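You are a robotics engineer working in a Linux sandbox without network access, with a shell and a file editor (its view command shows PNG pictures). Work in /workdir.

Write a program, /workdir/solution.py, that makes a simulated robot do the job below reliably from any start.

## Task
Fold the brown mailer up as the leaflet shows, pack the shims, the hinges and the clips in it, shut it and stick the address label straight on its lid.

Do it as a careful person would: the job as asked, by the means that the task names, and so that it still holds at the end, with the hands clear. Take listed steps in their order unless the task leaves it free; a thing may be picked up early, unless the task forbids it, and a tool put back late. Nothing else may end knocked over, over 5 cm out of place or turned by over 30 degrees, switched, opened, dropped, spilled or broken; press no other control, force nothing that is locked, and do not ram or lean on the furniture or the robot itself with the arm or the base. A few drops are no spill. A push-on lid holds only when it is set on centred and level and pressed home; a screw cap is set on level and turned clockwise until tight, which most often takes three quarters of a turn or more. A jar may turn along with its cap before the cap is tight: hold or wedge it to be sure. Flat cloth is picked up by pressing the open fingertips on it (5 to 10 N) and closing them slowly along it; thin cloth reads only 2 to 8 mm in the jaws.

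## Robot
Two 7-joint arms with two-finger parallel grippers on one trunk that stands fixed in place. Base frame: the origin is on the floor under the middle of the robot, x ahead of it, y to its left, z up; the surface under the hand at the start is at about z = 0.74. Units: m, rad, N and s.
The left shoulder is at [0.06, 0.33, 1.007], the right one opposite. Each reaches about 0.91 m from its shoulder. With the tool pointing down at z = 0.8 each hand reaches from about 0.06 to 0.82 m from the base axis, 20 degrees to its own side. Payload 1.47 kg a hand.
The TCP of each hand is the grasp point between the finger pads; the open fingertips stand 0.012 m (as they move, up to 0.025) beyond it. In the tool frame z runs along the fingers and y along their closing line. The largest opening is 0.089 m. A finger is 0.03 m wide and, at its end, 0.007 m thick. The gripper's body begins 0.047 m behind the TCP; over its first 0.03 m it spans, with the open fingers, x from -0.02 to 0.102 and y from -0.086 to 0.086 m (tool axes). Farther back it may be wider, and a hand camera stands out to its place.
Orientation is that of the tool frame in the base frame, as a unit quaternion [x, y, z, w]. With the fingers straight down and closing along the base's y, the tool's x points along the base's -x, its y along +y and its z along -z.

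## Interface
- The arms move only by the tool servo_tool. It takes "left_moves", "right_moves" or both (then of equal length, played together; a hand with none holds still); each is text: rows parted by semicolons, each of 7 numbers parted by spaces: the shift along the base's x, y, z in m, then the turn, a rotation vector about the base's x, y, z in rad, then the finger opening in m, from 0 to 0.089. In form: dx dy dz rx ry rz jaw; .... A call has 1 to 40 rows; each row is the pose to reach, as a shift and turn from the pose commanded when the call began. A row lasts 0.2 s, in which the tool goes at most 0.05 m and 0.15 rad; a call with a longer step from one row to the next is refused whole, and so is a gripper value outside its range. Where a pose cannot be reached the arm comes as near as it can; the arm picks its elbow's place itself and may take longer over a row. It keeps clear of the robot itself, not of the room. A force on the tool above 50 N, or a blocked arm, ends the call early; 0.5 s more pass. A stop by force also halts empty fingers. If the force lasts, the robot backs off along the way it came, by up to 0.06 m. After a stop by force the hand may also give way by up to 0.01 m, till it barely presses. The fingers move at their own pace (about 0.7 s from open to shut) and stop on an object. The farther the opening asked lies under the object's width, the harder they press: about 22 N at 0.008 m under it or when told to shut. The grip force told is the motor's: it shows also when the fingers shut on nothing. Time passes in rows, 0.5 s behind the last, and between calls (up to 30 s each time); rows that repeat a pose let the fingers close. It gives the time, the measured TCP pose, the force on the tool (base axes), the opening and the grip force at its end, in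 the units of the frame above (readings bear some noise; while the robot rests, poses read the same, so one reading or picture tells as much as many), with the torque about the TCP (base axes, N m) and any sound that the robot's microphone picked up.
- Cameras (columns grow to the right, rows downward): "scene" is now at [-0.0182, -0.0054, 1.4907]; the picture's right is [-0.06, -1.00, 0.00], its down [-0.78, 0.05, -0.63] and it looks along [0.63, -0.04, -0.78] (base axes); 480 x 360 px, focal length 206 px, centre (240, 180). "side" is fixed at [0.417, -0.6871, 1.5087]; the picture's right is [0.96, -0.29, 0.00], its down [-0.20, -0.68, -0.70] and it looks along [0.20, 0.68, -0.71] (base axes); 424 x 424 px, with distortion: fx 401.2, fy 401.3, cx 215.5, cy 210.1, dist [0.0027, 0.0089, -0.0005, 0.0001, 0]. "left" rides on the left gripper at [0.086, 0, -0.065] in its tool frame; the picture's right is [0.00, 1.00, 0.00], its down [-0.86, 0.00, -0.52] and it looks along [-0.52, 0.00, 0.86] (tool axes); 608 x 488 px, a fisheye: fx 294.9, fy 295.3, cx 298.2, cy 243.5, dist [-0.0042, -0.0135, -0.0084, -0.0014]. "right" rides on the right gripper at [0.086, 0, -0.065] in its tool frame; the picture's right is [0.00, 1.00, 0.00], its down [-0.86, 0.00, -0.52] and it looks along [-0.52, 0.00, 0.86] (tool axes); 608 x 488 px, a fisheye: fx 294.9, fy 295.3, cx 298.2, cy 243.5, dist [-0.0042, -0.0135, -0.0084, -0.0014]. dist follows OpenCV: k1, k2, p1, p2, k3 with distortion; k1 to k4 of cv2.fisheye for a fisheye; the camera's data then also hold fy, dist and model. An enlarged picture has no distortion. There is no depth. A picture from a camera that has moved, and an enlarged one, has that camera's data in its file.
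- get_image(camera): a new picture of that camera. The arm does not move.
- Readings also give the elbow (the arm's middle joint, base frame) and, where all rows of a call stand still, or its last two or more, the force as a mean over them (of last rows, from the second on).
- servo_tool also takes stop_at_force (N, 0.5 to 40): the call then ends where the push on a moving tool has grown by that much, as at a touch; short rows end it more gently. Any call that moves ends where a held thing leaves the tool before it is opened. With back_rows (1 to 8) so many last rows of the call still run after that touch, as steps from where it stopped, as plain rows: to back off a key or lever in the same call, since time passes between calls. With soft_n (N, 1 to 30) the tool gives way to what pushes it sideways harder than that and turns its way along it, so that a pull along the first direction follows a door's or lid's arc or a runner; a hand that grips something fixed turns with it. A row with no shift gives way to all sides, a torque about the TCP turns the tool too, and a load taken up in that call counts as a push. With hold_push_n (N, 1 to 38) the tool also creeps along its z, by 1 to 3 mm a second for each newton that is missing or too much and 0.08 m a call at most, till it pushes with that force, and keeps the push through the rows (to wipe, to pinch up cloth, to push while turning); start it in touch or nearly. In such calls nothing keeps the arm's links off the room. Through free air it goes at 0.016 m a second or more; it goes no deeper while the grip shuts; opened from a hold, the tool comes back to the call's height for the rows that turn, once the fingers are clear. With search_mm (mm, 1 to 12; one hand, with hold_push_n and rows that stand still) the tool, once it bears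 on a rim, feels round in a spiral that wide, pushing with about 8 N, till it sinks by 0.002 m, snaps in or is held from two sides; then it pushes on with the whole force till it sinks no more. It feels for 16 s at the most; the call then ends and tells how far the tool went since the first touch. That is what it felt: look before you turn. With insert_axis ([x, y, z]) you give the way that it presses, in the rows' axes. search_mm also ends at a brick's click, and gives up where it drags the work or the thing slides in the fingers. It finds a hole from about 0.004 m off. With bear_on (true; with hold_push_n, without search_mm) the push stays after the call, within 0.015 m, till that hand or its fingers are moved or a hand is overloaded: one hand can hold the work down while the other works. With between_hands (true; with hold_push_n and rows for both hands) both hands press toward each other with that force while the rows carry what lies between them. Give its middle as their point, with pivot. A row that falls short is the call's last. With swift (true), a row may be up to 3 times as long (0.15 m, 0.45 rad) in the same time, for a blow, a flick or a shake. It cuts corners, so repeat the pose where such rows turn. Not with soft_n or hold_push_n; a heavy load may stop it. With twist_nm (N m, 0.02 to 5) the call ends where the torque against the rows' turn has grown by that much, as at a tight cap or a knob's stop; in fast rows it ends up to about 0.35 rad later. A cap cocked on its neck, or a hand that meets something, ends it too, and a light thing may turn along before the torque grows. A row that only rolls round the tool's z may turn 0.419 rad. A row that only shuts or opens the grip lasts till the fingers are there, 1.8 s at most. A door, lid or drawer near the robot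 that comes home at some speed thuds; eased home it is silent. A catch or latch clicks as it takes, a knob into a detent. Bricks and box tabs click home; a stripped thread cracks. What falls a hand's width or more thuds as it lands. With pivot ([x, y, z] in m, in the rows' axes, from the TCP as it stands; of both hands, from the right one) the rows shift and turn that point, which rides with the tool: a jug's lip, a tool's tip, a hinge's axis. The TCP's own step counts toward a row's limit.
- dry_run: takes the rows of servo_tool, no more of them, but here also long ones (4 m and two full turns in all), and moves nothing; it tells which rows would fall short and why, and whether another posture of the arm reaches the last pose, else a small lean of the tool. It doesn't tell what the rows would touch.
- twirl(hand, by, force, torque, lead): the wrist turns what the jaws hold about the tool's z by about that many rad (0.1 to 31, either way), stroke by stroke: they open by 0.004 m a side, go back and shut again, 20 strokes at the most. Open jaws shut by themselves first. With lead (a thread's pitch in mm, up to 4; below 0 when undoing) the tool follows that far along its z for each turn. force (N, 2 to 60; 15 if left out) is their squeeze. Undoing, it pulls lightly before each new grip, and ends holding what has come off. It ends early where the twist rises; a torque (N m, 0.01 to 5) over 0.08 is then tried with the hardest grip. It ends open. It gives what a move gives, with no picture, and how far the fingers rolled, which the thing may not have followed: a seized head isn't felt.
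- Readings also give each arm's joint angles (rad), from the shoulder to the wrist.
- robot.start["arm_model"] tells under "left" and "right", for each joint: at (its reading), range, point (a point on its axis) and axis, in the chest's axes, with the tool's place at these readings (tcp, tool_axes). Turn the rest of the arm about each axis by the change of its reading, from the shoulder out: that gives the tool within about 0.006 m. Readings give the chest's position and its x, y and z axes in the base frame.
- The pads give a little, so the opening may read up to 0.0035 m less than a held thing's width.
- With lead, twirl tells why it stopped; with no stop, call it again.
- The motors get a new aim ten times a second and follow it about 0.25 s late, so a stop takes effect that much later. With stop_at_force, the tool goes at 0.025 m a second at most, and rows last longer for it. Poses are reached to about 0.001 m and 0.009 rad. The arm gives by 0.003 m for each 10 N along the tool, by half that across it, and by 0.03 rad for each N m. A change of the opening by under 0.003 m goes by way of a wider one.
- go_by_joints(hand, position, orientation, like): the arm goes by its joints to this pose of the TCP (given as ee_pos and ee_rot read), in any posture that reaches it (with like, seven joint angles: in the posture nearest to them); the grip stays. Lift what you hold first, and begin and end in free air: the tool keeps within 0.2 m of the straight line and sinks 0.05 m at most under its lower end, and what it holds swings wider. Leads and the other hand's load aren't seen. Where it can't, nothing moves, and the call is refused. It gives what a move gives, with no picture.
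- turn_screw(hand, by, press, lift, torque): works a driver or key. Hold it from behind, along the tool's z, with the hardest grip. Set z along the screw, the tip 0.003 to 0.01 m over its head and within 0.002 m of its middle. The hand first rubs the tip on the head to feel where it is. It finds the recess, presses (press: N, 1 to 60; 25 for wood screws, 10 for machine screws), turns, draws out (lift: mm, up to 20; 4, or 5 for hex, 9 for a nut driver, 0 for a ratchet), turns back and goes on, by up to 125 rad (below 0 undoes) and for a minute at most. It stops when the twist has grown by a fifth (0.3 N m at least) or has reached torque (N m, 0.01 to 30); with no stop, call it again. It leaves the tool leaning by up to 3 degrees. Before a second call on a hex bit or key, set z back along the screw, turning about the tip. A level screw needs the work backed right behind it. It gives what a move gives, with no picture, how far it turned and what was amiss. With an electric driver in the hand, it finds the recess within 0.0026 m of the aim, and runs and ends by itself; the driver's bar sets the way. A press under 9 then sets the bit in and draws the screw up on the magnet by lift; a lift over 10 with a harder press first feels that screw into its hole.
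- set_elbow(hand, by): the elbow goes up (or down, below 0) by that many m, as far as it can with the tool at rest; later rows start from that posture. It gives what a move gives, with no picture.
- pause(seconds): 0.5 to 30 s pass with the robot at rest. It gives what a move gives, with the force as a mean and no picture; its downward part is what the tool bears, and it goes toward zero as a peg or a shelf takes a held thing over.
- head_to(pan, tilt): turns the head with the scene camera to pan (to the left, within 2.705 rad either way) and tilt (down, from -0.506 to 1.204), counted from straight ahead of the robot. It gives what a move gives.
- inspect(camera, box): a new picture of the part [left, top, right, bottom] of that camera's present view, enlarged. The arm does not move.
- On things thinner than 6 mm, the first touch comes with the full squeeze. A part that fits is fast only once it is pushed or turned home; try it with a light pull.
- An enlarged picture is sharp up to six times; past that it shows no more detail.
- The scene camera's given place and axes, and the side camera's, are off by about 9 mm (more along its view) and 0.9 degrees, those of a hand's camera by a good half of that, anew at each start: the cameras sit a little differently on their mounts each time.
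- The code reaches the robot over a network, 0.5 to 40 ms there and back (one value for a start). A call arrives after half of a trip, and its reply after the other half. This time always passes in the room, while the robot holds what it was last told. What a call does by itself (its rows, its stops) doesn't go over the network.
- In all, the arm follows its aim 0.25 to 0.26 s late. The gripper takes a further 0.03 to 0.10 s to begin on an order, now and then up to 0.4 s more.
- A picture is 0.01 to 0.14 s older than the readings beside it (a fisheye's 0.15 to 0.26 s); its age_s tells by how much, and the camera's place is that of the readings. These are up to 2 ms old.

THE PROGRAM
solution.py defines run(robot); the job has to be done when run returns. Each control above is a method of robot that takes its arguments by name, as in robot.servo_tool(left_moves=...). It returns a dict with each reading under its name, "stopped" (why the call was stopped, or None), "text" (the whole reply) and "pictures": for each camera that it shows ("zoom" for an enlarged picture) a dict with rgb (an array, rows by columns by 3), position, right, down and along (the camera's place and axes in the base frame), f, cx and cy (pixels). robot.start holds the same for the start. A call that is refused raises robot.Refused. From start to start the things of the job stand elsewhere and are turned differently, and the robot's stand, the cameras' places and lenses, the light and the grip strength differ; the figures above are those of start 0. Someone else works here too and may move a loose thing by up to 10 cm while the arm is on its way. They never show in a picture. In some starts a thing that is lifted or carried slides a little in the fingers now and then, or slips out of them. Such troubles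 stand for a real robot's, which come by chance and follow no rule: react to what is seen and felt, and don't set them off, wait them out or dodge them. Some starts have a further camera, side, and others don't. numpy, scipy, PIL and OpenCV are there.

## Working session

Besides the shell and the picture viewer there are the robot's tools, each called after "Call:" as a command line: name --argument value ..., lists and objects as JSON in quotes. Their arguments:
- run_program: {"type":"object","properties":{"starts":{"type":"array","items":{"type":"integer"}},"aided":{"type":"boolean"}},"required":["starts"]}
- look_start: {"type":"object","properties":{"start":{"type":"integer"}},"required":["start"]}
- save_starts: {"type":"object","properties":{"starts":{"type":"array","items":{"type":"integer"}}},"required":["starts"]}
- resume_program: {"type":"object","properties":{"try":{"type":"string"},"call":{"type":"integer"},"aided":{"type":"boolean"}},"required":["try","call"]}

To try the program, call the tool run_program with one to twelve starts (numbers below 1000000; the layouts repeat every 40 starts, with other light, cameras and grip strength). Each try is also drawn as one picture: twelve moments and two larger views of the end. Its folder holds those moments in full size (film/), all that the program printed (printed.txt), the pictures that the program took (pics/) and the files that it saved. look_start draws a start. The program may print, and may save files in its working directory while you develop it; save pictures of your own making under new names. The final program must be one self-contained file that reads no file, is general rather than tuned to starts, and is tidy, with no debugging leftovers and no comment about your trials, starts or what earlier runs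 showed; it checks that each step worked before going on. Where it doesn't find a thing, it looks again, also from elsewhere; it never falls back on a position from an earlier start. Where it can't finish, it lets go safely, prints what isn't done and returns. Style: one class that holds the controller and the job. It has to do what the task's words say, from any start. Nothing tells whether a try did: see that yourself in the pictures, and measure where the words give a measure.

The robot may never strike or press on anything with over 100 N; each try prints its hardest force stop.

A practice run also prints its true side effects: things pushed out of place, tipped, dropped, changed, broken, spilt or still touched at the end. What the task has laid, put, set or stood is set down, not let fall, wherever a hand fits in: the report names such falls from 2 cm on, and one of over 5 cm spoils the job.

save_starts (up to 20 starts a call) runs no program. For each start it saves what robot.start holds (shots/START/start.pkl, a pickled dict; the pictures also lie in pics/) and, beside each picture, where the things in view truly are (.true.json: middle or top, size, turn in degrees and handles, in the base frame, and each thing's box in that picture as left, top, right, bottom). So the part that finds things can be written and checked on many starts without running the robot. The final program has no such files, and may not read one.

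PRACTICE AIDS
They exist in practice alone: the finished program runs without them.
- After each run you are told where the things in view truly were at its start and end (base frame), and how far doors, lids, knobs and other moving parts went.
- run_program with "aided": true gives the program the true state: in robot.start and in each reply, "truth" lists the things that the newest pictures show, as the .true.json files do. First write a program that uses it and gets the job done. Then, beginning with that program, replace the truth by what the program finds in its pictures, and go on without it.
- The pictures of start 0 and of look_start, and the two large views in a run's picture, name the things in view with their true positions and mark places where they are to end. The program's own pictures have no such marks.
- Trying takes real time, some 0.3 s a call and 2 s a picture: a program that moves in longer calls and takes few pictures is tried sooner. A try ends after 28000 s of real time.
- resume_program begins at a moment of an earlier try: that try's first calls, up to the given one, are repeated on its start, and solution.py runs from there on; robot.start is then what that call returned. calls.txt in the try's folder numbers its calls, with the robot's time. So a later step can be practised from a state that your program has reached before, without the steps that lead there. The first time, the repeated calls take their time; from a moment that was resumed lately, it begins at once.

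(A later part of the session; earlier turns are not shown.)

```bash
cd /workdir && ls && cat build.sh && cat ctl.py && cat fold.py
```

```text
build.sh
card.py
coll.py
ctl.py
dev.py
e1.py
e2.py
fold.py
last.sh
lay.py
lib.py
lib_old.py
mont.py
pics
rest.py
runs
shots
solution.py
start0
steps.py
tmp
vis.py
#!/bin/bash
cat ctl.py $(ls see.py move.py 2>/dev/null) fold.py $(ls rest.py 2>/dev/null) dev.py $1 > solution.py
import re

import cv2
import numpy as np
from scipy.spatial.transform import Rotation as Rot

L, R = -1, 1
NAME = {L: 'left', R: 'right'}
TABLE = 740.0
KEYS = ('u', 'v', 'z', 'a', 'lu', 'lv', 'w', 'ox', 'oy')
D = dict


def sind(a):
    return np.sin(np.radians(a))


def cosd(a):
    return np.cos(np.radians(a))


def turned(x=0, y=0, z=0):
    """Rotation matrix of a rotation vector in degrees."""
    return Rot.from_rotvec(np.radians([x, y, z])).as_matrix()


def between(a, b):
    """Rotation vector (rad) that takes orientation a to b."""
    return Rot.from_matrix(b @ a.T).as_rotvec()


def wrap(a, low=-180, span=360):
    return (a - low) % span + low


def steps(a, b, size):
    return np.linspace(a, b, int(np.ceil(abs(b - a) / size)) + 1)


def tip_length(w):
    """How far the fingertips stand beyond the TCP at opening w."""
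    return np.sqrt(55 ** 2 - (w / 2 - 9) ** 2) - 30


class Trouble(Exception):
    """A step did not work."""


class Job:
    def __init__(self, robot):
        self.robot = robot
        self.last = robot.start
        self.cmd = {h: self.pose(h) for h in NAME}
        self.jaw = {h: float(np.clip(self.width(h), 0, 89)) for h in NAME}
        self.offset = {h: (0, 0) for h in NAME}
        self.pressing = {}
        self.clicks = 0
        self.frame((0, 0, -90))

    # ------------------------------------------------------------ controller

    def pose(self, h):
        return (1000 * np.array(self.last[NAME[h] + '_ee_pos']),
                Rot.from_quat(self.last[NAME[h] + '_ee_rot']).as_matrix())

    def width(self, h):
        return 1000 * self.last[NAME[h] + '_gripper_width']

    def force(self, h):
        """Force on the tool in the hand's own u, v, z."""
        f = self.last.get(NAME[h] + '_mean force', self.last[NAME[h] + '_ft_force'])
        return self.axes.T @ np.array(f) * [h, 1, 1]

    def frame(self, place):
        """Count waypoints from this (x, y, yaw) on the table."""
        self.place = np.array(place, float)
        self.origin = np.array([place[0], place[1], TABLE])
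        self.axes = turned(z=place[2])

    def point(self, u, v, z):
        return self.origin + self.axes @ [u, v, z]

    def tool(self, h, p):
        u, v, z, a, lu, lv, w, ox, oy = p
        rot = self.axes @ turned(lv, -h * lu) @ turned(z=-90 - h * a) @ np.diag([-1., 1, -1])
        return self.point(h * u, v, z) - rot @ [ox, h * oy, tip_length(w)], rot

    def waypoint(self, h, pose, w, offset):
        """The inverse of tool."""
        rot = self.axes.T @ pose[1]
        axis = np.cross([0, 0, -1], rot[:, 2])
        size = np.linalg.norm(axis)
        lean = np.degrees(axis / max(size, 1e-9) * np.arctan2(size, -rot[2, 2]))
        x = turned(*-lean) @ rot[:, 0]
        a = wrap(np.degrees(np.arctan2(h * x[0], x[1])), -205 + h * wrap(self.place[2] + 90))
        q = self.axes.T @ (pose[0] - self.origin) + rot @ [offset[0], h * offset[1], tip_length(w)]
        return np.array([h * q[0], q[1], q[2], a, -h * lean[1], lean[0], w, *offset])

    def tip(self, h):
        return self.waypoint(h, self.pose(h), self.width(h), self.offset[h])

    def legs(self, h, ways):
        now, out = self.waypoint(h, self.cmd[h], self.jaw[h], self.offset[h]), []
        for way in ways:
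            a = now.copy()
            a[7:] = way.get('ox', now[7]), way.get('oy', now[8])
            a[:3] = self.waypoint(h, self.tool(h, now), now[6], a[7:])[:3]
            now = np.array([way.get(k, a[i]) + way.get('d' + k, 0) for i, k in enumerate(KEYS)], float)
            out.append((a, now))
        self.offset[h] = tuple(now[7:])
        return out

    def go(self, moves, speed=45, turn=8, rest=0, **options):
        """Run each hand through its waypoints, at so many mm and degrees a row at most."""
        moves = {h: [m] if isinstance(m, dict) else list(m) for h, m in moves.items()}
        count = max(map(len, moves.values()))
        legs = {h: self.legs(h, m + [{}] * (count - len(m))) for h, m in moves.items()}
        rows, jaw = {h: [] for h in legs}, dict(self.jaw)
        for k in range(count):
            n = 1
            for h in legs:
                a, b = legs[h][k]
                poses = [self.tool(h, a + (b - a) * t) for t in np.linspace(0, 1, 9)]
                for p, q in zip(poses, poses[1:]):
                    n = max(n, 8 * np.linalg.norm(q[0] - p[0]) / speed,
                            8 * np.degrees(np.linalg.norm(between(p[1], q[1]))) / turn)
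            n = int(np.ceil(n - 1e-3))
            for h in legs:
                a, b = legs[h][k]
                for i in range(1, n + 1):
                    p = a + (b - a) * i / n
                    if i == n or min(abs(p[6] - jaw[h]), abs(p[6] - b[6])) >= 3.2:
                        jaw[h] = p[6]
                    rows[h].append((*self.tool(h, p), jaw[h]))
        return self.play({h: r + r[-1:] * rest for h, r in rows.items()}, **options)

    def play(self, rows, **options):
        """Send absolute rows (position, orientation, opening) to the servo."""
        while any(rows.values()):
            gap = int(max(max(np.linalg.norm(r[0][0] - self.cmd[h][0]) / 48,
                              np.linalg.norm(between(self.cmd[h][1], r[0][1])) / 0.146) for h, r in rows.items()))
            for h, r in rows.items():
                p, rot = self.cmd[h]
                turn = np.degrees(between(rot, r[0][1]))
                r[:0] = [(p + (r[0][0] - p) * t, turned(*turn * t) @ rot, r[0][2])
                         for t in np.arange(1, gap + 1) / (gap + 1)]
            n = 0
            while n < 40 and all(n < len(r) and np.linalg.norm(between(self.cmd[h][1], r[n][1])) < 2.9
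                                 for h, r in rows.items()):
                n += 1
            text = {NAME[h] + '_moves': '; '.join(
                ' '.join('%.5f' % x for x in [*(p - self.cmd[h][0]) / 1000, *between(self.cmd[h][1], rot), w / 1000])
                for p, rot, w in r[:n]) for h, r in rows.items()}
            self.last = self.robot.servo_tool(**text, **options)
            why = self.last['stopped'] or ''
            short = [line for line in self.last['text'].split('\n') if 'out of reach' in line]
            if why:
                row = re.search(r'row (\d+)', why)
                n = min(n, int(row.group(1))) if row else n
            self.heard(why, short)
            self.clicks += sum(line.count('click') for line in self.last['text'].split('\n') if line.startswith('heard'))
            for h, r in rows.items():
                free = np.linalg.norm(self.force(h)) < 1.8 and n == len(r)
                self.cmd[h] = self.pose(h) if why or short or free else r[n - 1][:2]
                self.jaw[h] = r[n - 1][2]
            holder = [h for h in self.pressing if h not in rows and NAME[h] + ' hand' in why]
            if holder:
                self.press_again(holder[0])
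            elif short or why and 'held thing' not in why:
                raise Trouble('a move was cut short: ' + (why or short[0]))
            rows = {h: r[n - bool(why):] for h, r in rows.items()}

    def heard(self, why, short):
        pass

    def home(self):
        quat = Rot.from_matrix(np.diag([1., -1, -1])).as_quat().tolist()
        for h in NAME:
            self.last = self.robot.go_by_joints(hand=NAME[h], position=[0.42, -h * 0.25, 1.0], orientation=quat,
                                                like=[0.6, 0, -0.3, 2.1, 0, 1.1, 0.4])
            self.cmd[h] = self.pose(h)

    # ------------------------------------------------------------ pressing and lifting card

    def deeper(self, h, u, v, depth):
        """The aim that presses straight down: a loaded arm gives way outward from its shoulder."""
        d = self.axes.T @ (np.array([60, -330 * h, TABLE]) - self.point(h * u, v, 0))
        d = d[:2] / np.linalg.norm(d[:2]) * 0.43 * depth
        return D(u=u + h * d[0], v=v + d[1])

    def press(self, h, depth=15, **at):
        """Hold the flat card down with the open fingertips."""
        z = 3 + 15 * sind(abs(at.get('lu', 0)))
        self.go({h: [D(z=max(self.tip(h)[2], 45)), D({'lu': 0, 'lv': 0, 'w': 89, **at}, ox=0, oy=0), D(z=z + 14)]})
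        self.pressing[h] = [D(self.deeper(h, at['u'], at['v'], d), z=z - d) for d in (0, 2, depth)]
        self.go({h: [D(z=z + 7), D(z=z + 3)] + self.pressing[h]}, speed=5)
        self.note('press', h)

    def press_again(self, h):
        self.cmd[h] = self.pose(h)
        self.go({h: self.pressing[h]}, speed=5)
        self.note('press again', h)

    def let_go(self, h, z=60):
        del self.pressing[h]
        at = self.tip(h)
        self.go({h: [D(u=at[0], v=at[1], z=at[2] + 1), D(dz=4), D(dz=10), D(z=z)]}, speed=20)

    def follow(self, h, path, **options):
        """Run a path whose u, v, z count from its first point, which is where the hand aims now."""
        self.go({h: [{**{k: x for k, x in b.items() if k not in 'uvz'}, **{'d' + k: b[k] - a[k] for k in 'uvz' if k in b}}
                     for a, b in zip(path, path[1:])]}, **options)

    def peel(self, h, edge, out, a, w, length, bias):
        """Lift a free edge off the table. One finger bears on the edge and raises it by friction,
        while the hand rolls and turns the other finger in below it."""
        edge, out = np.array(edge, float), np.array(out, float)
        face = -15 * np.sign(out @ [sind(a), cosd(a)])
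        across = -np.array([cosd(a), -sind(a)]) * np.sign(-face)
        half, lift = w / 2 + 3.3, 12
        start = edge - across * half + 4 * out
        self.go({h: [D(u=start[0], v=start[1], z=40, a=a + 4.5, lu=0, lv=0, w=w, ox=face, oy=-np.sign(face) * half), D(z=3)]})
        self.go({h: D(z=0.1)}, speed=1.5)
        before = self.force(h)[:2] @ out
        for i in range(8):
            step = -out * (1.3 if i else 2)
            self.go({h: D(du=step[0], dv=step[1], z=0.1)}, speed=1.5)
            if self.force(h)[:2] @ out - before > 2.2:
                break
        else:
            raise Trouble('the edge of the card was not felt')
        self.note('touch', h)
        roll = -across * np.degrees(np.arcsin((lift - 2.5) / (2 * half + 3)))
        path = [D(u=bias * out[0], v=bias * out[1], z=0)]
        for z in (0, 0, 0, 2, 4, 7, lift):
            back, lean = -out * z * z / 2 / length, roll * max(0, z - 2.5) / (lift - 2.5)
            path.append(D(u=back[0], v=back[1], z=z, lu=lean[0], lv=lean[1]))
        self.follow(h, path + [D(path[-1], a=a - 1)], turn=5)
        self.note('yaw', h)
        return roll

    # ------------------------------------------------------------ folding

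    def crease_first(self, h):
        """With the back wall held flat, swing the front edge up: both long creases take a set."""
        self.go({-h: D(u=0, v=108, z=45, a=0, lu=0, lv=0, w=89, ox=0, oy=0), h: D(u=0, v=-150, z=60, a=-175, lu=0, lv=0, w=36, ox=0, oy=0)})
        self.press(-h, u=0, v=108, a=0, depth=20)
        roll = self.peel(h, (0, -127.3), (0, -1), -180, 36, 183, 2.5)
        path = []
        for back in steps(3, 54, 4):
            both = back + np.interp(back, [3, 10, 25, 45, 66], [1, 8, 20, 32, 40])
            path.append(D(v=np.interp(back, [3, 15], [0, 1.5]) - 111 * cosd(back) - 72 * cosd(both),
                          z=111 * sind(back) + 72 * sind(both),
                          lu=np.interp(back, [3, 40], [roll[0], -25]), lv=np.interp(back, [20, 54], [0, 14])))
        self.follow(h, path)
        self.note('swung', h)
        self.go({h: [D(dv=-60, dz=-10), D(v=-170, z=110)]})
        self.let_go(-h)

    def crease_hard(self, h, u, sign, reach):
        """Press a wall that lies folded to 138 degrees further down, so that it will stand upright."""
        at = lambda t: (sign * (55.5 + 65 * cosd(t) + 1.5 * sind(t)) + reach, 1.5 + 65 * sind(t) - 1.5 * cosd(t))
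        aim = lambda t, depth: D(self.deeper(h, u, at(t)[0], depth), z=at(t)[1] - depth)
        depth = 15
        self.go({h: [aim(142, 5), aim(148, 11), aim(156, depth)]}, speed=7)
        for _ in range(4):
            self.note('hard', h)
            missing = self.tip(h)[2] - at(155)[1]
            if missing < 1 or np.linalg.norm(self.force(h)) > 34:
                break
            depth += min(missing, 4)
            self.go({h: aim(156, depth)}, speed=7)
        self.go({h: [aim(150, 4), aim(145, 0), aim(136, 0)]}, speed=10)

    def raise_back(self, h):
        arc = lambda t: D(u=55, v=55.5 + 205 * cosd(t) + 15 * sind(t), z=205 * sind(t) - 15 * cosd(t), lu=-50, ox=0)
        slide = lambda s, lean: D(u=np.interp(lean, [0, 50], [40, 65]), v=62 + s * cosd(137), z=3 + s * sind(137), lu=-lean, ox=-15)
        self.go({h: [D(u=125, v=250, z=90, a=-90, lu=-50, lv=0, w=0, ox=0, oy=0), D(z=16), D(u=55)]})
        self.note('ramp', h)
        self.go({h: [arc(t) for t in steps(12, 134, 9)] + [slide(170, 45), slide(65, 0)]})
        self.crease_hard(h, 40, 1, 6.5)
        self.go({h: [slide(170, 45)] + [arc(t) for t in steps(134, 100, 9) ] + [arc(t) for t in steps(94, 76, 4.5)] + [D(u=200)]})

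    def raise_front(self, h):
        def arc(t):
            if t < 90:
                return D(v=-55.5 - 72 * cosd(t), z=max(72 * sind(t) - 12, 3), lv=np.interp(t, [30, 70], [15, 0]))
            return D(v=-55.5 - 64 * cosd(t), z=64 * sind(t) + 2)
        self.go({h: [D(u=130, v=-140, z=100, a=-150, lu=0), D(u=-65, v=-140, z=60, a=-180, lu=0, lv=15, w=0, ox=-15, oy=0), D(z=8)]
                 + [arc(t) for t in steps(20, 138, 8)]})
        self.crease_hard(h, -65, -1, -6)
        self.go({h: [arc(t) for t in (126, 116, 108, 100, 94, 88, 82, 76)] + [D(v=-110, z=100)]})

    def fold_back_ear(self, h):
        """Sweep the ear round its crease from under the lid's wing, almost flat onto its wall."""
        at = lambda u, v, z, out=0, fore=16, a=-90: D(u=u, v=v, z=z, lu=-out, lv=fore, a=a)
        self.go({h: [D(at(215, 95, 70, 50, -10, -170), w=0, ox=15, oy=0), at(135, 92, 14, 50, -10, -170), at(135, 54, 14, 50, -10, -170),
                     at(129, 38, 15, 50, -8, -170), at(120, 27, 17, 50, -4, -170), at(111, 21, 19, 48, 5, -165),
                     at(105, 20, 18, 28, 18, -125), at(98, 20, 14), at(56, 22, 10), at(40, 38, 10, 0, 23)]})
        self.note('ear', h)
        self.go({h: [at(46, 26, 10, 0, 18), at(60, 20, 10), at(88, 18, 11), at(114, 18, 12, 5), at(170, 10, 90, 5, 10)]})
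        self.note('ear rest')

    def stand_back_wall(self, h):
        """Push the lid's wing forward and ease it back: the wall then rests as upright as it can."""
        self.go({h: [D(u=215, v=60, z=120, a=-90, lu=-66, lv=0, w=0, ox=0, oy=0), D(u=195, v=160), D(u=132), D(v=100, z=130), D(v=58, z=135)]})
        self.note('stood', h)
        self.go({h: D(v=98, z=133)}, speed=8)
        self.go({h: [D(u=200, v=105)]})
        self.note('stood rest')

    def fold_front_ear(self, h):
        at = lambda u, v, z, fore=0: D(u=u, v=v, z=z, lu=-18, lv=fore)
        self.go({h: [D(at(190, -110, 90), a=-180, w=0, ox=0, oy=0), at(135, -108, 12, 15), at(135, -68, 12, 15), at(130, -46, 12, 15),
                     at(118, -29, 13, 12), at(106, -20, 13), at(90, -19, 11), at(56, -19, 10), at(44, -30, 10, -5)]})
        self.note('ear', h)
        self.go({h: [at(50, -20, 9), at(90, -19, 10), at(116, -19, 12), at(170, -19, 80)]})
        self.note('ear rest')

    def square_walls(self, h):
        """Pinch the tips of both ears and push them down to the floor: that draws both long walls upright."""
        self.go({h: [D(u=205, v=-10, z=100, lu=0, w=40, ox=0, oy=0), D(a=-180, lv=6), D(u=100, v=0), D(z=23)]})
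        self.note('around', h)
        self.go({h: [D(u=95, w=30), D(w=0)]}, rest=2)
        self.note('pinch %.1f' % self.width(h), h)
        for z in (15, 10, 6):
            self.go({h: D(z=z)}, speed=4)
            self.note('down', h)

    def raise_side(self, h):
        """Swing a side up and over, turning the hand on the way so that its jaws straddle the wall."""
        roll = self.peel(h, (250.5, 0), (1, 0), -90, 52, 150, 1.5)
        def at(k):
            outer, top = (np.interp(k, range(5), x) for x in ([4, 10, 30, 60, 88], [1, 6, 20, 35, 45]))
            both = outer + top
            r = 78 - np.interp(both, [40, 90, 130], [0, 8, 18])
            return D(u=72 * cosd(outer) + r * cosd(both), lv=roll[1] * np.interp(both, [5, 40], [1, 0]),
                     z=72 * sind(outer) + r * sind(both) - np.interp(both, [5, 40, 90, 110], [0, 10, 5, 0]))
        self.follow(h, [at(k) for k in np.arange(0, 2.1, 0.25)])
        self.note('up', h)
        path = []
        for t in np.linspace(0, 1, 7)[1:]:
            way, w = at(2 + 2 * t), 52 + 23 * t
            path.append(D(way, u=way['u'] + 98.3, v=29 * (1 - t), a=-90 - 90 * t, lu=-18 * t, lv=7 * t, w=w, ox=15 * (1 - t), oy=w / 2 + 3.3 * (1 + t)))
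        self.go({h: path})
        self.note('turned', h)
        self.go({h: D(u=54, z=84, w=58, lu=-18, oy=29)})
        self.note('over', h)

    def roll_in(self, h):
        """Squeeze the inner wall's foot over its slots, then bear down on the wall with the palm till the tabs click."""
        at = lambda u, z, w, lean=0: D(u=u, v=0, z=z, w=w, lu=-lean, oy=w / 2)
        self.go({h: [at(56, 52, 46, 8), at(62, 36, 39), at(63, 24, 37), at(64, 10, 36)]}, speed=25)
        self.note('low', h)
        self.go({h: [at(74, 10, 26), at(82, 11, 16), at(94.5, 13, 0)]}, speed=5, rest=2)
        self.note('squeezed w%.1f' % self.width(h), h)
        self.go({h: D(w=7.5, oy=0)}, rest=2)
        u, self.clicks = self.tip(h)[0] + 1, 0
        for depth in (7, 12, 16, 19, 22):
            self.go({h: D(self.deeper(h, u + 0.2 * depth, 0, depth), z=9 - depth)}, speed=4, rest=1)
            self.note('palm w%.1f' % self.width(h), h)
            u += np.clip(0.4 * self.force(h)[0], -2, 2)
            if self.clicks >= 2 and self.force(h)[2] > 30:
                break
        at = self.tip(h)
        self.go({h: D(self.deeper(h, at[0], at[1], 4), z=at[2] - 4, w=0)})
        self.note('rolled', h)

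    def unhand(self, h, z=100):
        """Open the jaws round a wall and lift them off it."""
        at = self.tip(h)
        self.go({h: [D(u=at[0], v=at[1], z=at[2] + 1), D(w=26), D(z=z, dv=(at[2] - z) * np.tan(np.radians(at[5])))]})
```

```bash
cd /workdir && cat rest.py && cat dev.py && cat card.py && cat vis.py && cat lay.py
```

```text
    # ------------------------------------------------------------ the lid

    def fold_wing(self, h, gap=8):
        """Plough the wing round with the front finger, then squeeze it almost flat onto the lid."""
        at = lambda u, v, w=52: D(u=u, v=v, w=w, oy=-w / 2)
        arc = lambda t: at(88 + 42 * cosd(t), 64 - 42 * sind(t))
        self.go({h: [D(u=230, v=0, z=150), D(at(200, 84), z=137, a=-90, lu=-72, lv=0, ox=0), at(130, 84)]})
        self.note('behind', h)
        self.go({h: [arc(t) for t in steps(0, 75, 15)] + [at(80, 20), at(51, 22)]}, speed=20)
        self.note('ploughed', h)
        self.go({h: [at(51, 24, 33), at(51, 56 - gap, gap)]}, speed=8, rest=1)
        self.note('squeezed w%.1f' % self.width(h), h)
        self.go({h: [at(51, 24, 36), at(60, 18, 46), at(84, 18), at(104, 20)]}, speed=12)
        self.go({h: at(200, 10)})
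        self.note('wing')

    def hold_side(self, h):
        """Pinch the top of a side wall, in front of the folded wing."""
        self.go({h: [D(u=200, v=-60, z=140, a=-180, lu=0, lv=25, w=34, ox=0, oy=0), D(u=95, v=-43, z=103), D(v=-22, z=58)]})
        self.go({h: D(w=0)}, rest=1)
        self.note('holding w%.1f' % self.width(h), h)

    def crease_tuck(self, h):
        """Pinch the tuck flap and swing the lid back under it: the flap takes a set and the lid stays out of the way."""
        def at(lid, tuck, along=34):
            return D(v=54.5 - 107.5 * sind(lid) - along * sind(lid + tuck), lv=lid + tuck,
                     z=73.7 + 107.5 * cosd(lid) + along * cosd(lid + tuck))
        self.go({h: [D(u=200, z=280, a=-90, lu=0, lv=0, w=60, ox=0, oy=0), D(at(0, 0, 95), u=25), at(0, 0)]})
        self.go({h: D(w=0)}, rest=1)
        self.note('tuck w%.1f' % self.width(h), h)
        self.go({h: [at(-85 * t, 120 * t) for t in np.linspace(0, 1, 13)[1:]]}, speed=20, turn=5)
        self.note('bent', h)
        self.go({h: [at(-85 + 35 * t, 120 - 50 * t) for t in np.linspace(0, 1, 7)[1:]]}, speed=20, turn=5)
        self.note('eased', h)
        self.go({h: [D(w=40), at(-50, 70, 100)]})
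        self.note('tuck rest')

    def shut(self, h):
        """Push the lid over with one hand, while the other bends the tuck flap in behind the front wall."""
        def on(lid, tuck, along):
            turn = lid + tuck
            return (55.5 - 107.5 * sind(lid) - along * sind(turn) + 1.5 * cosd(turn),
                    73.7 + 107.5 * cosd(lid) + along * cosd(turn) + 1.5 * sind(turn))
        def push(lid):
            v, z = on(lid, 0, -np.interp(lid, [15, 40, 63, 80], [27.5, 60, 60, 27.5]) * (lid > 0))
            return D(v=v, z=z - 27.5 * (lid <= 0))
        guide = lambda *at: D(zip('vz', on(*at)))
        self.go({h: [D(u=200, v=60, z=260, w=0), D(u=30, v=150, a=0, lu=-15, lv=0, ox=-15, oy=0), D(z=122)],
                 -h: [D(u=200, v=-100, z=200, w=0), D(u=10, v=-100, z=80, a=-90, lu=-15, lv=55, ox=0, oy=4), D(v=-59, z=45)]})
        self.note('behind', h)
        self.go({h: [push(t) for t in steps(-45, 15, 10)]}, speed=15)
        self.note('15', h)
        self.go({h: [push(t) for t in (22, 29, 36)]}, speed=8)
        self.note('wings in', h)
        self.go({-h: [D(v=-115, z=85), D(v=-110, z=160), guide(36, 45, 48)]})
        self.go({h: [push(t) for t in (40, 44, 48, 50)], -h: [guide(40, 60, 48), guide(44, 80, 46), guide(48, 100, 45), guide(50, 116, 45)]}, speed=10)
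        self.note('bent', -h)
        self.go({h: [push(55), push(63)], -h: [guide(55, 116, 42), guide(63, 113, 34)]}, speed=8)
        self.note('tuck in', -h)
        self.go({-h: [D(dv=-20, dz=8), D(u=60, v=-130, z=150)]})
        self.note('off', h)
        self.go({h: [push(t) for t in (70, 78, 86)]}, speed=10)
        self.note('down', h)
        self.go({h: push(97)}, speed=3)
        self.note('pressed', h)
        self.go({h: [push(86), D(z=160)]}, speed=20)
        self.note('shut')

    # ------------------------------------------------------------ the packets

    def pick(self, h, place):
        self.frame((*place[:2], wrap(place[2], -90, 180)))
        self.go({h: [D(z=max(self.tip(h)[2], 70)), D(u=0, v=0, a=-90, lu=0, lv=0, w=80, ox=0, oy=0), D(z=20), D(z=5)]})
        self.go({h: D(w=30)}, rest=1)
        self.note('picked w%.1f' % self.width(h), h)
        self.go({h: D(z=25)})

    def stow(self, h, box, level):
        """Lay the held packet in the box: the first one crosswise, the others along the box on top of it."""
        self.frame(box)
        w = self.width(h)
        self.go({h: [D(u=230, v=-35, a=-90 if level else -180), D(z=115), D(u=0), D(v=0 if level else 3), D(z=16 * level + 22)]})
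        self.note('above', h)
        self.go({h: D(z=16 * level + 8)}, speed=4)
        self.note('set', h)
        self.go({h: [D(w=w + 5), D(z=115), D(v=-35), D(u=230)]})
        self.note('packed', h)

    # ------------------------------------------------------------ the label

    def take_label(self, place):
        """Pinch the overhanging corner and roll it up: the label peels from that end."""
        self.frame(place)
        self.go({R: [D(v=-60, z=88), D(u=32, v=-20, z=77.7)]}, speed=15)
        self.go({R: D(w=0)}, rest=2)
        (p, rot), hinge = self.cmd[R], self.point(15, 0, 75.5)
        rolls = [turned(*-t * self.axes[:, 1]) for t in steps(3, 24, 3)]
        self.play({R: [(hinge + roll @ (p - hinge), roll @ rot, 0) for roll in rolls]})
        self.note('rolled', R)
        self.go({R: D(dz=8)}, speed=2)
        self.note('lifted', R)
        self.go({R: D(z=140, a=-90, lu=0, lv=75)}, speed=15)

    def lay_label(self, box):
        self.frame(box)
        self.go({R: D(u=52, v=-20, z=140, a=-90, lu=0, lv=75)})
        self.go({R: [D(z=100), D(z=92), D(z=86)]}, speed=15)
        self.go({L: [D(u=100, v=10, z=170, a=0, lu=-25, lv=0, w=0, ox=0, oy=0), D(u=10, v=3, z=100)]})
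        self.go({L: D(z=70)}, speed=4)
        self.go({R: D(w=10)}, rest=2)
        self.go({R: D(dv=-30, dz=6)}, speed=4)
        self.go({L: D(z=100), R: D(u=120, v=-110, z=160)})
        self.go({L: D(a=-90, lu=0)})
        for v in (0, 23, -23):
            for u in (-10, 5, 20, 35, 50):
                z = 71.5 + 0.07 * v
                self.go({L: [D(u=-u, v=v, z=z + 8), D(z=z + 3), D(z=z - 5), {}, D(z=z + 8)]}, speed=15)



class Dev(Job):
    cams = {}
    def heard(s, why, short):
        snd = [l for l in s.last['text'].split('\n') if l.strip() and not l.startswith(('stop', 'clock','left_','right_','chest','head pan','left joints','right joints','truth'))]
        if snd or why or short: print('   !', [x[:150] for x in snd], why[:70], [x[:220] for x in short])
    stepping = False
    only = ()
    def go(s, moves, **k):
        if s.stepping and len(moves) == 1 and isinstance(list(moves.values())[0], list):
            h = list(moves)[0]
            for w in moves[h]:
                Job.go(s, {h: w}, **k)
                if s.stepping == 2: s.zoom((0,0,50),400)
                Dev.note(s, '  .', h)
        else: Job.go(s, moves, **k)
    def T(s): return {t['name']: t for t in s.last.get('truth', [])}
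    def ang(s):
        out = []
        for n, t in s.T().items():
            if n == 'brown mailer':
                d = s.axes.T @ (1000*np.array(t['centre']) - s.origin)
                out.append('b(%.0f,%.0f y%.0f t%s)' % (*d[:2], wrap(t['yaw'] - s.place[2]), t['tilt']))
            elif 'mailer' in n and abs(t.get('now', 0)) > 2.5 and not (s.only and abs(t['now'] - 90) < 6 and 'lid' not in n and 'tuck' not in n):
                out.append(''.join(w[:2] if w in ('inner', 'outer', 'top', 'wing', 'lid', 'tuck') else w[0].upper() for w in n.split()[2:] if w != 'wall') + '=%.0f' % t['now'])
        return ' '.join(out)
    def note(s, t, h=None):
        x = '' if h is None else '%s %s F%s J%s' % (NAME[h][0], ' '.join('%.0f' % v if i > 2 else '%.1f' % v for i, v in enumerate(s.tip(h)[:6])), np.round(s.force(h)).astype(int).tolist(), np.round(s.last[NAME[h] + '_joint angles'][4:], 1).tolist())
        print('%s t%.0f' % (t, s.last['clock']), x, s.ang())
    def zoom(s, pt, size, cam='side'):
        if cam not in s.cams: s.cams[cam] = s.robot.start['pictures'].get(cam) or s.robot.get_image(camera=cam)['pictures'][cam]
        d = s.cams[cam]
        q = np.array([d['right'], d['down'], d['along']]) @ (s.point(*pt) / 1000 - np.array(d['position']))
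        x, y = d['f']*q[0]/q[2] + d['cx'], d['f']*q[1]/q[2] + d['cy']; w = d['f']*size/2000/q[2]
        s.last = {**s.last, 'truth': s.robot.inspect(camera=cam, box=np.clip([x-w, y-w, x+w, y+w], 0, list(d['rgb'].shape[1::-1])*2).astype(int).tolist()).get('truth', [])}
    def true_frame(s):
        T = s.T(); m = T['brown mailer']; c = 1000*np.array(m['centre'][:2]); a = m['yaw']
        K = {'inner wall': 212.5, 'wall top': 173.8, 'outer wall': 134.4}; A = [(0, 0)]; B = [c]
        for h in NAME:
            for k, u in K.items():
                t = T.get('brown mailer %s %s' % (NAME[h], k))
                if t and t['centre'][2] < 0.7435: A.append((h*u, 0)); B.append(1000*np.array(t['centre'][:2]))
        A = np.array(A, float); B = np.array(B)
        if len(A) > 3:
            a0, b0 = A - A.mean(0), B - B.mean(0)
            a = np.degrees(np.arctan2((a0[:, 0]*b0[:, 1] - a0[:, 1]*b0[:, 0]).sum(), (a0*b0).sum()))
            c = B.mean(0) - turned(z=a)[:2, :2] @ A.mean(0)
        s.frame((*c, a))
    def true_place(s, n):
        t = s.T()[n]; return np.array([1000*t['centre'][0], 1000*t['centre'][1], t['yaw']])


def card():
    """The mailer's panels: name -> (parent, point on the hinge, hinge axis, outline), as they lie flat."""
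    def both(half):
        return half + [(-u, v) for u, v in half[::-1]]
    parts = {'base': (None, None, None, both([(98.3, -55.5), (98.3, 55.5)])),
             'front': ('base', (0, -55.5), (-1, 0), both([(94.8, -127.3), (94.8, -55.5)])),
             'back': ('base', (0, 55.5), (1, 0), both([(94.8, 55.5), (94.8, 127.7)])),
             'lid': ('back', (0, 127.7), (1, 0), both([(87, 127.7), (87, 235.2)])),
             'tuck': ('lid', (0, 235.2), (1, 0), both([(82.5, 235.2), (82.5, 279), (79.5, 290), (71.5, 298), (60.5, 300.8)]))}
    ear = [(94.8, 58.2), (141.5, 58.2), (145, 62), (145, 110), (121, 124), (94.8, 125.3)]
    wing = [(87, 130), (97, 131), (107, 134.5), (117, 141), (128, 151), (138, 162), (149.5, 176), (149.5, 206.5), (87, 228.5)]
    strip = lambda a, b, v: [(a, -v), (b, -v), (b, v), (a, v)]
    for h, side in NAME.items():
        for name, parent, u, outline in (
                (' front ear', 'front', 94.8, [(u, -v) for u, v in ear]), (' back ear', 'back', 94.8, ear), (' wing', 'lid', 87, wing),
                (' outer', 'base', 98.3, strip(98.3, 170.2, 56.6)), (' top', side + ' outer', 170.2, strip(170.2, 177.1, 54)),
                (' inner', side + ' top', 177.1, strip(177.1, 247.8, 53))):
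            parts[side + name] = (parent, (h * u, 0), (0, -h), [(h * u, v) for u, v in outline])
    return parts


CARD = card()


def folded(angles):
    """Rotation and shift that take each flat panel (its mid-plane at z = 0) to its place at these crease angles."""
    out = {}
    for name, (parent, at, axis, _) in CARD.items():
        if parent is None:
            out[name] = np.eye(3), np.array([0, 0, 1.5])
            continue
        rot, at = turned(*np.multiply(axis, angles.get(name, 0))), np.array([*at, 0])
        out[name] = out[parent][0] @ rot, out[parent][1] + out[parent][0] @ (at - rot @ at)
    return out
import numpy as np, cv2, json
from PIL import Image
def load(f):
    d=json.load(open(f[:-4]+'.json')); d['rgb']=np.array(Image.open(f).convert('RGB')); return d
def proj(d,P):
    R=np.array([d['right'],d['down'],d['along']]); q=(P-np.array(d['position']))@R.T
    x,y=q[...,0]/q[...,2],q[...,1]/q[...,2]
    m=d.get('model')
    if m=='fisheye':
        r=np.hypot(q[...,0],q[...,1])+1e-12; t=np.arctan2(r,q[...,2]); k=d['dist']
        td=t*(1+k[0]*t**2+k[1]*t**4+k[2]*t**6+k[3]*t**8); x=q[...,0]/r*td; y=q[...,1]/r*td
    elif m=='radial':
        k1,k2,p1,p2,k3=d['dist']; r2=x*x+y*y; g=1+k1*r2+k2*r2**2+k3*r2**3
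        x,y=x*g+2*p1*x*y+p2*(r2+2*x*x),y*g+p1*(r2+2*y*y)+2*p2*x*y
    return np.stack([d['f']*x+d['cx'],d.get('fy',d['f'])*y+d['cy']],-1)
def rect(d,c,yaw,ur,vr,s,z=0.743):
    u,v=np.meshgrid(np.arange(ur[0],ur[1],1/s),np.arange(vr[1],vr[0],-1/s))
    P=np.stack([c[0]+(u*np.cos(yaw)-v*np.sin(yaw))/1000,c[1]+(u*np.sin(yaw)+v*np.cos(yaw))/1000,0*u+z],-1)
    m=proj(d,P).astype(np.float32)-0.5
    return cv2.remap(d['rgb'],m[...,0],m[...,1],cv2.INTER_CUBIC)
import json,glob,numpy as np,cv2
half=[(0,-127.3),(94.5,-127.3),(121,-124),(145,-110),(145,-58),(170,-56),(248,-49),(248,49),(170,56),(145,58),(145,110),(121,124),(95,127),(128,151),(149.5,176),(149.5,206.5),(87.5,228.5),(82.5,280),(62,300.8),(0,300.8)]
OUT=np.array(half+[(-u,v) for u,v in half[::-1]])
def truth(i):
    T={}
    for f in glob.glob(f'shots/{i}/pics/*.true.json'):
        for t in json.load(open(f))['things']: T[t['name']]=t
    return T
def place(P,c,y):
    y=np.radians(y); return np.array(c[:2])+P@np.array([[np.cos(y),np.sin(y)],[-np.sin(y),np.cos(y)]])/1000
def box(a,b): return np.array([(-a,-b),(a,-b),(a,b),(-a,b)])/2
if __name__=='__main__':
    ims=[]
    for i in range(40):
        T=truth(i); im=np.full((165,250,3),255,np.uint8)
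        px=lambda Q: np.int32(np.stack([125-Q[:,1]*190,165-(Q[:,0]-0.15)*190],1))
        for x in (0.3,0.5,0.7,0.9): cv2.polylines(im,[px(np.array([(x,-1),(x,1)]))],0,(225,225,225))
        cv2.line(im,(125,0),(125,165),(225,225,225))
        m=T['brown mailer']; cv2.fillPoly(im,[px(place(OUT,m['centre'],m['yaw']))],(90,150,200))
        for n,s,col in (('shims',(110,54),(0,160,0)),('hinges',(100,50),(0,0,220)),('clips',(95,52),(220,60,0)),('address label',(90,70),(0,0,0))):
            if n in T: cv2.fillPoly(im,[px(place(box(*s),T[n]['centre'],T[n]['yaw']))],col)
        if 'address label' in T: cv2.polylines(im,[px(place(box(120,118)+[0,48],T['address label']['centre'],T['address label']['yaw']))],1,(0,0,0))
        cv2.putText(im,str(i),(3,15),0,0.5,(0,0,0)); cv2.rectangle(im,(0,0),(249,164),(0,0,0)); ims.append(im)
    cv2.imwrite('tmp/m.png',np.vstack([np.hstack(ims[k:k+5]) for k in range(0,40,5)]))
```

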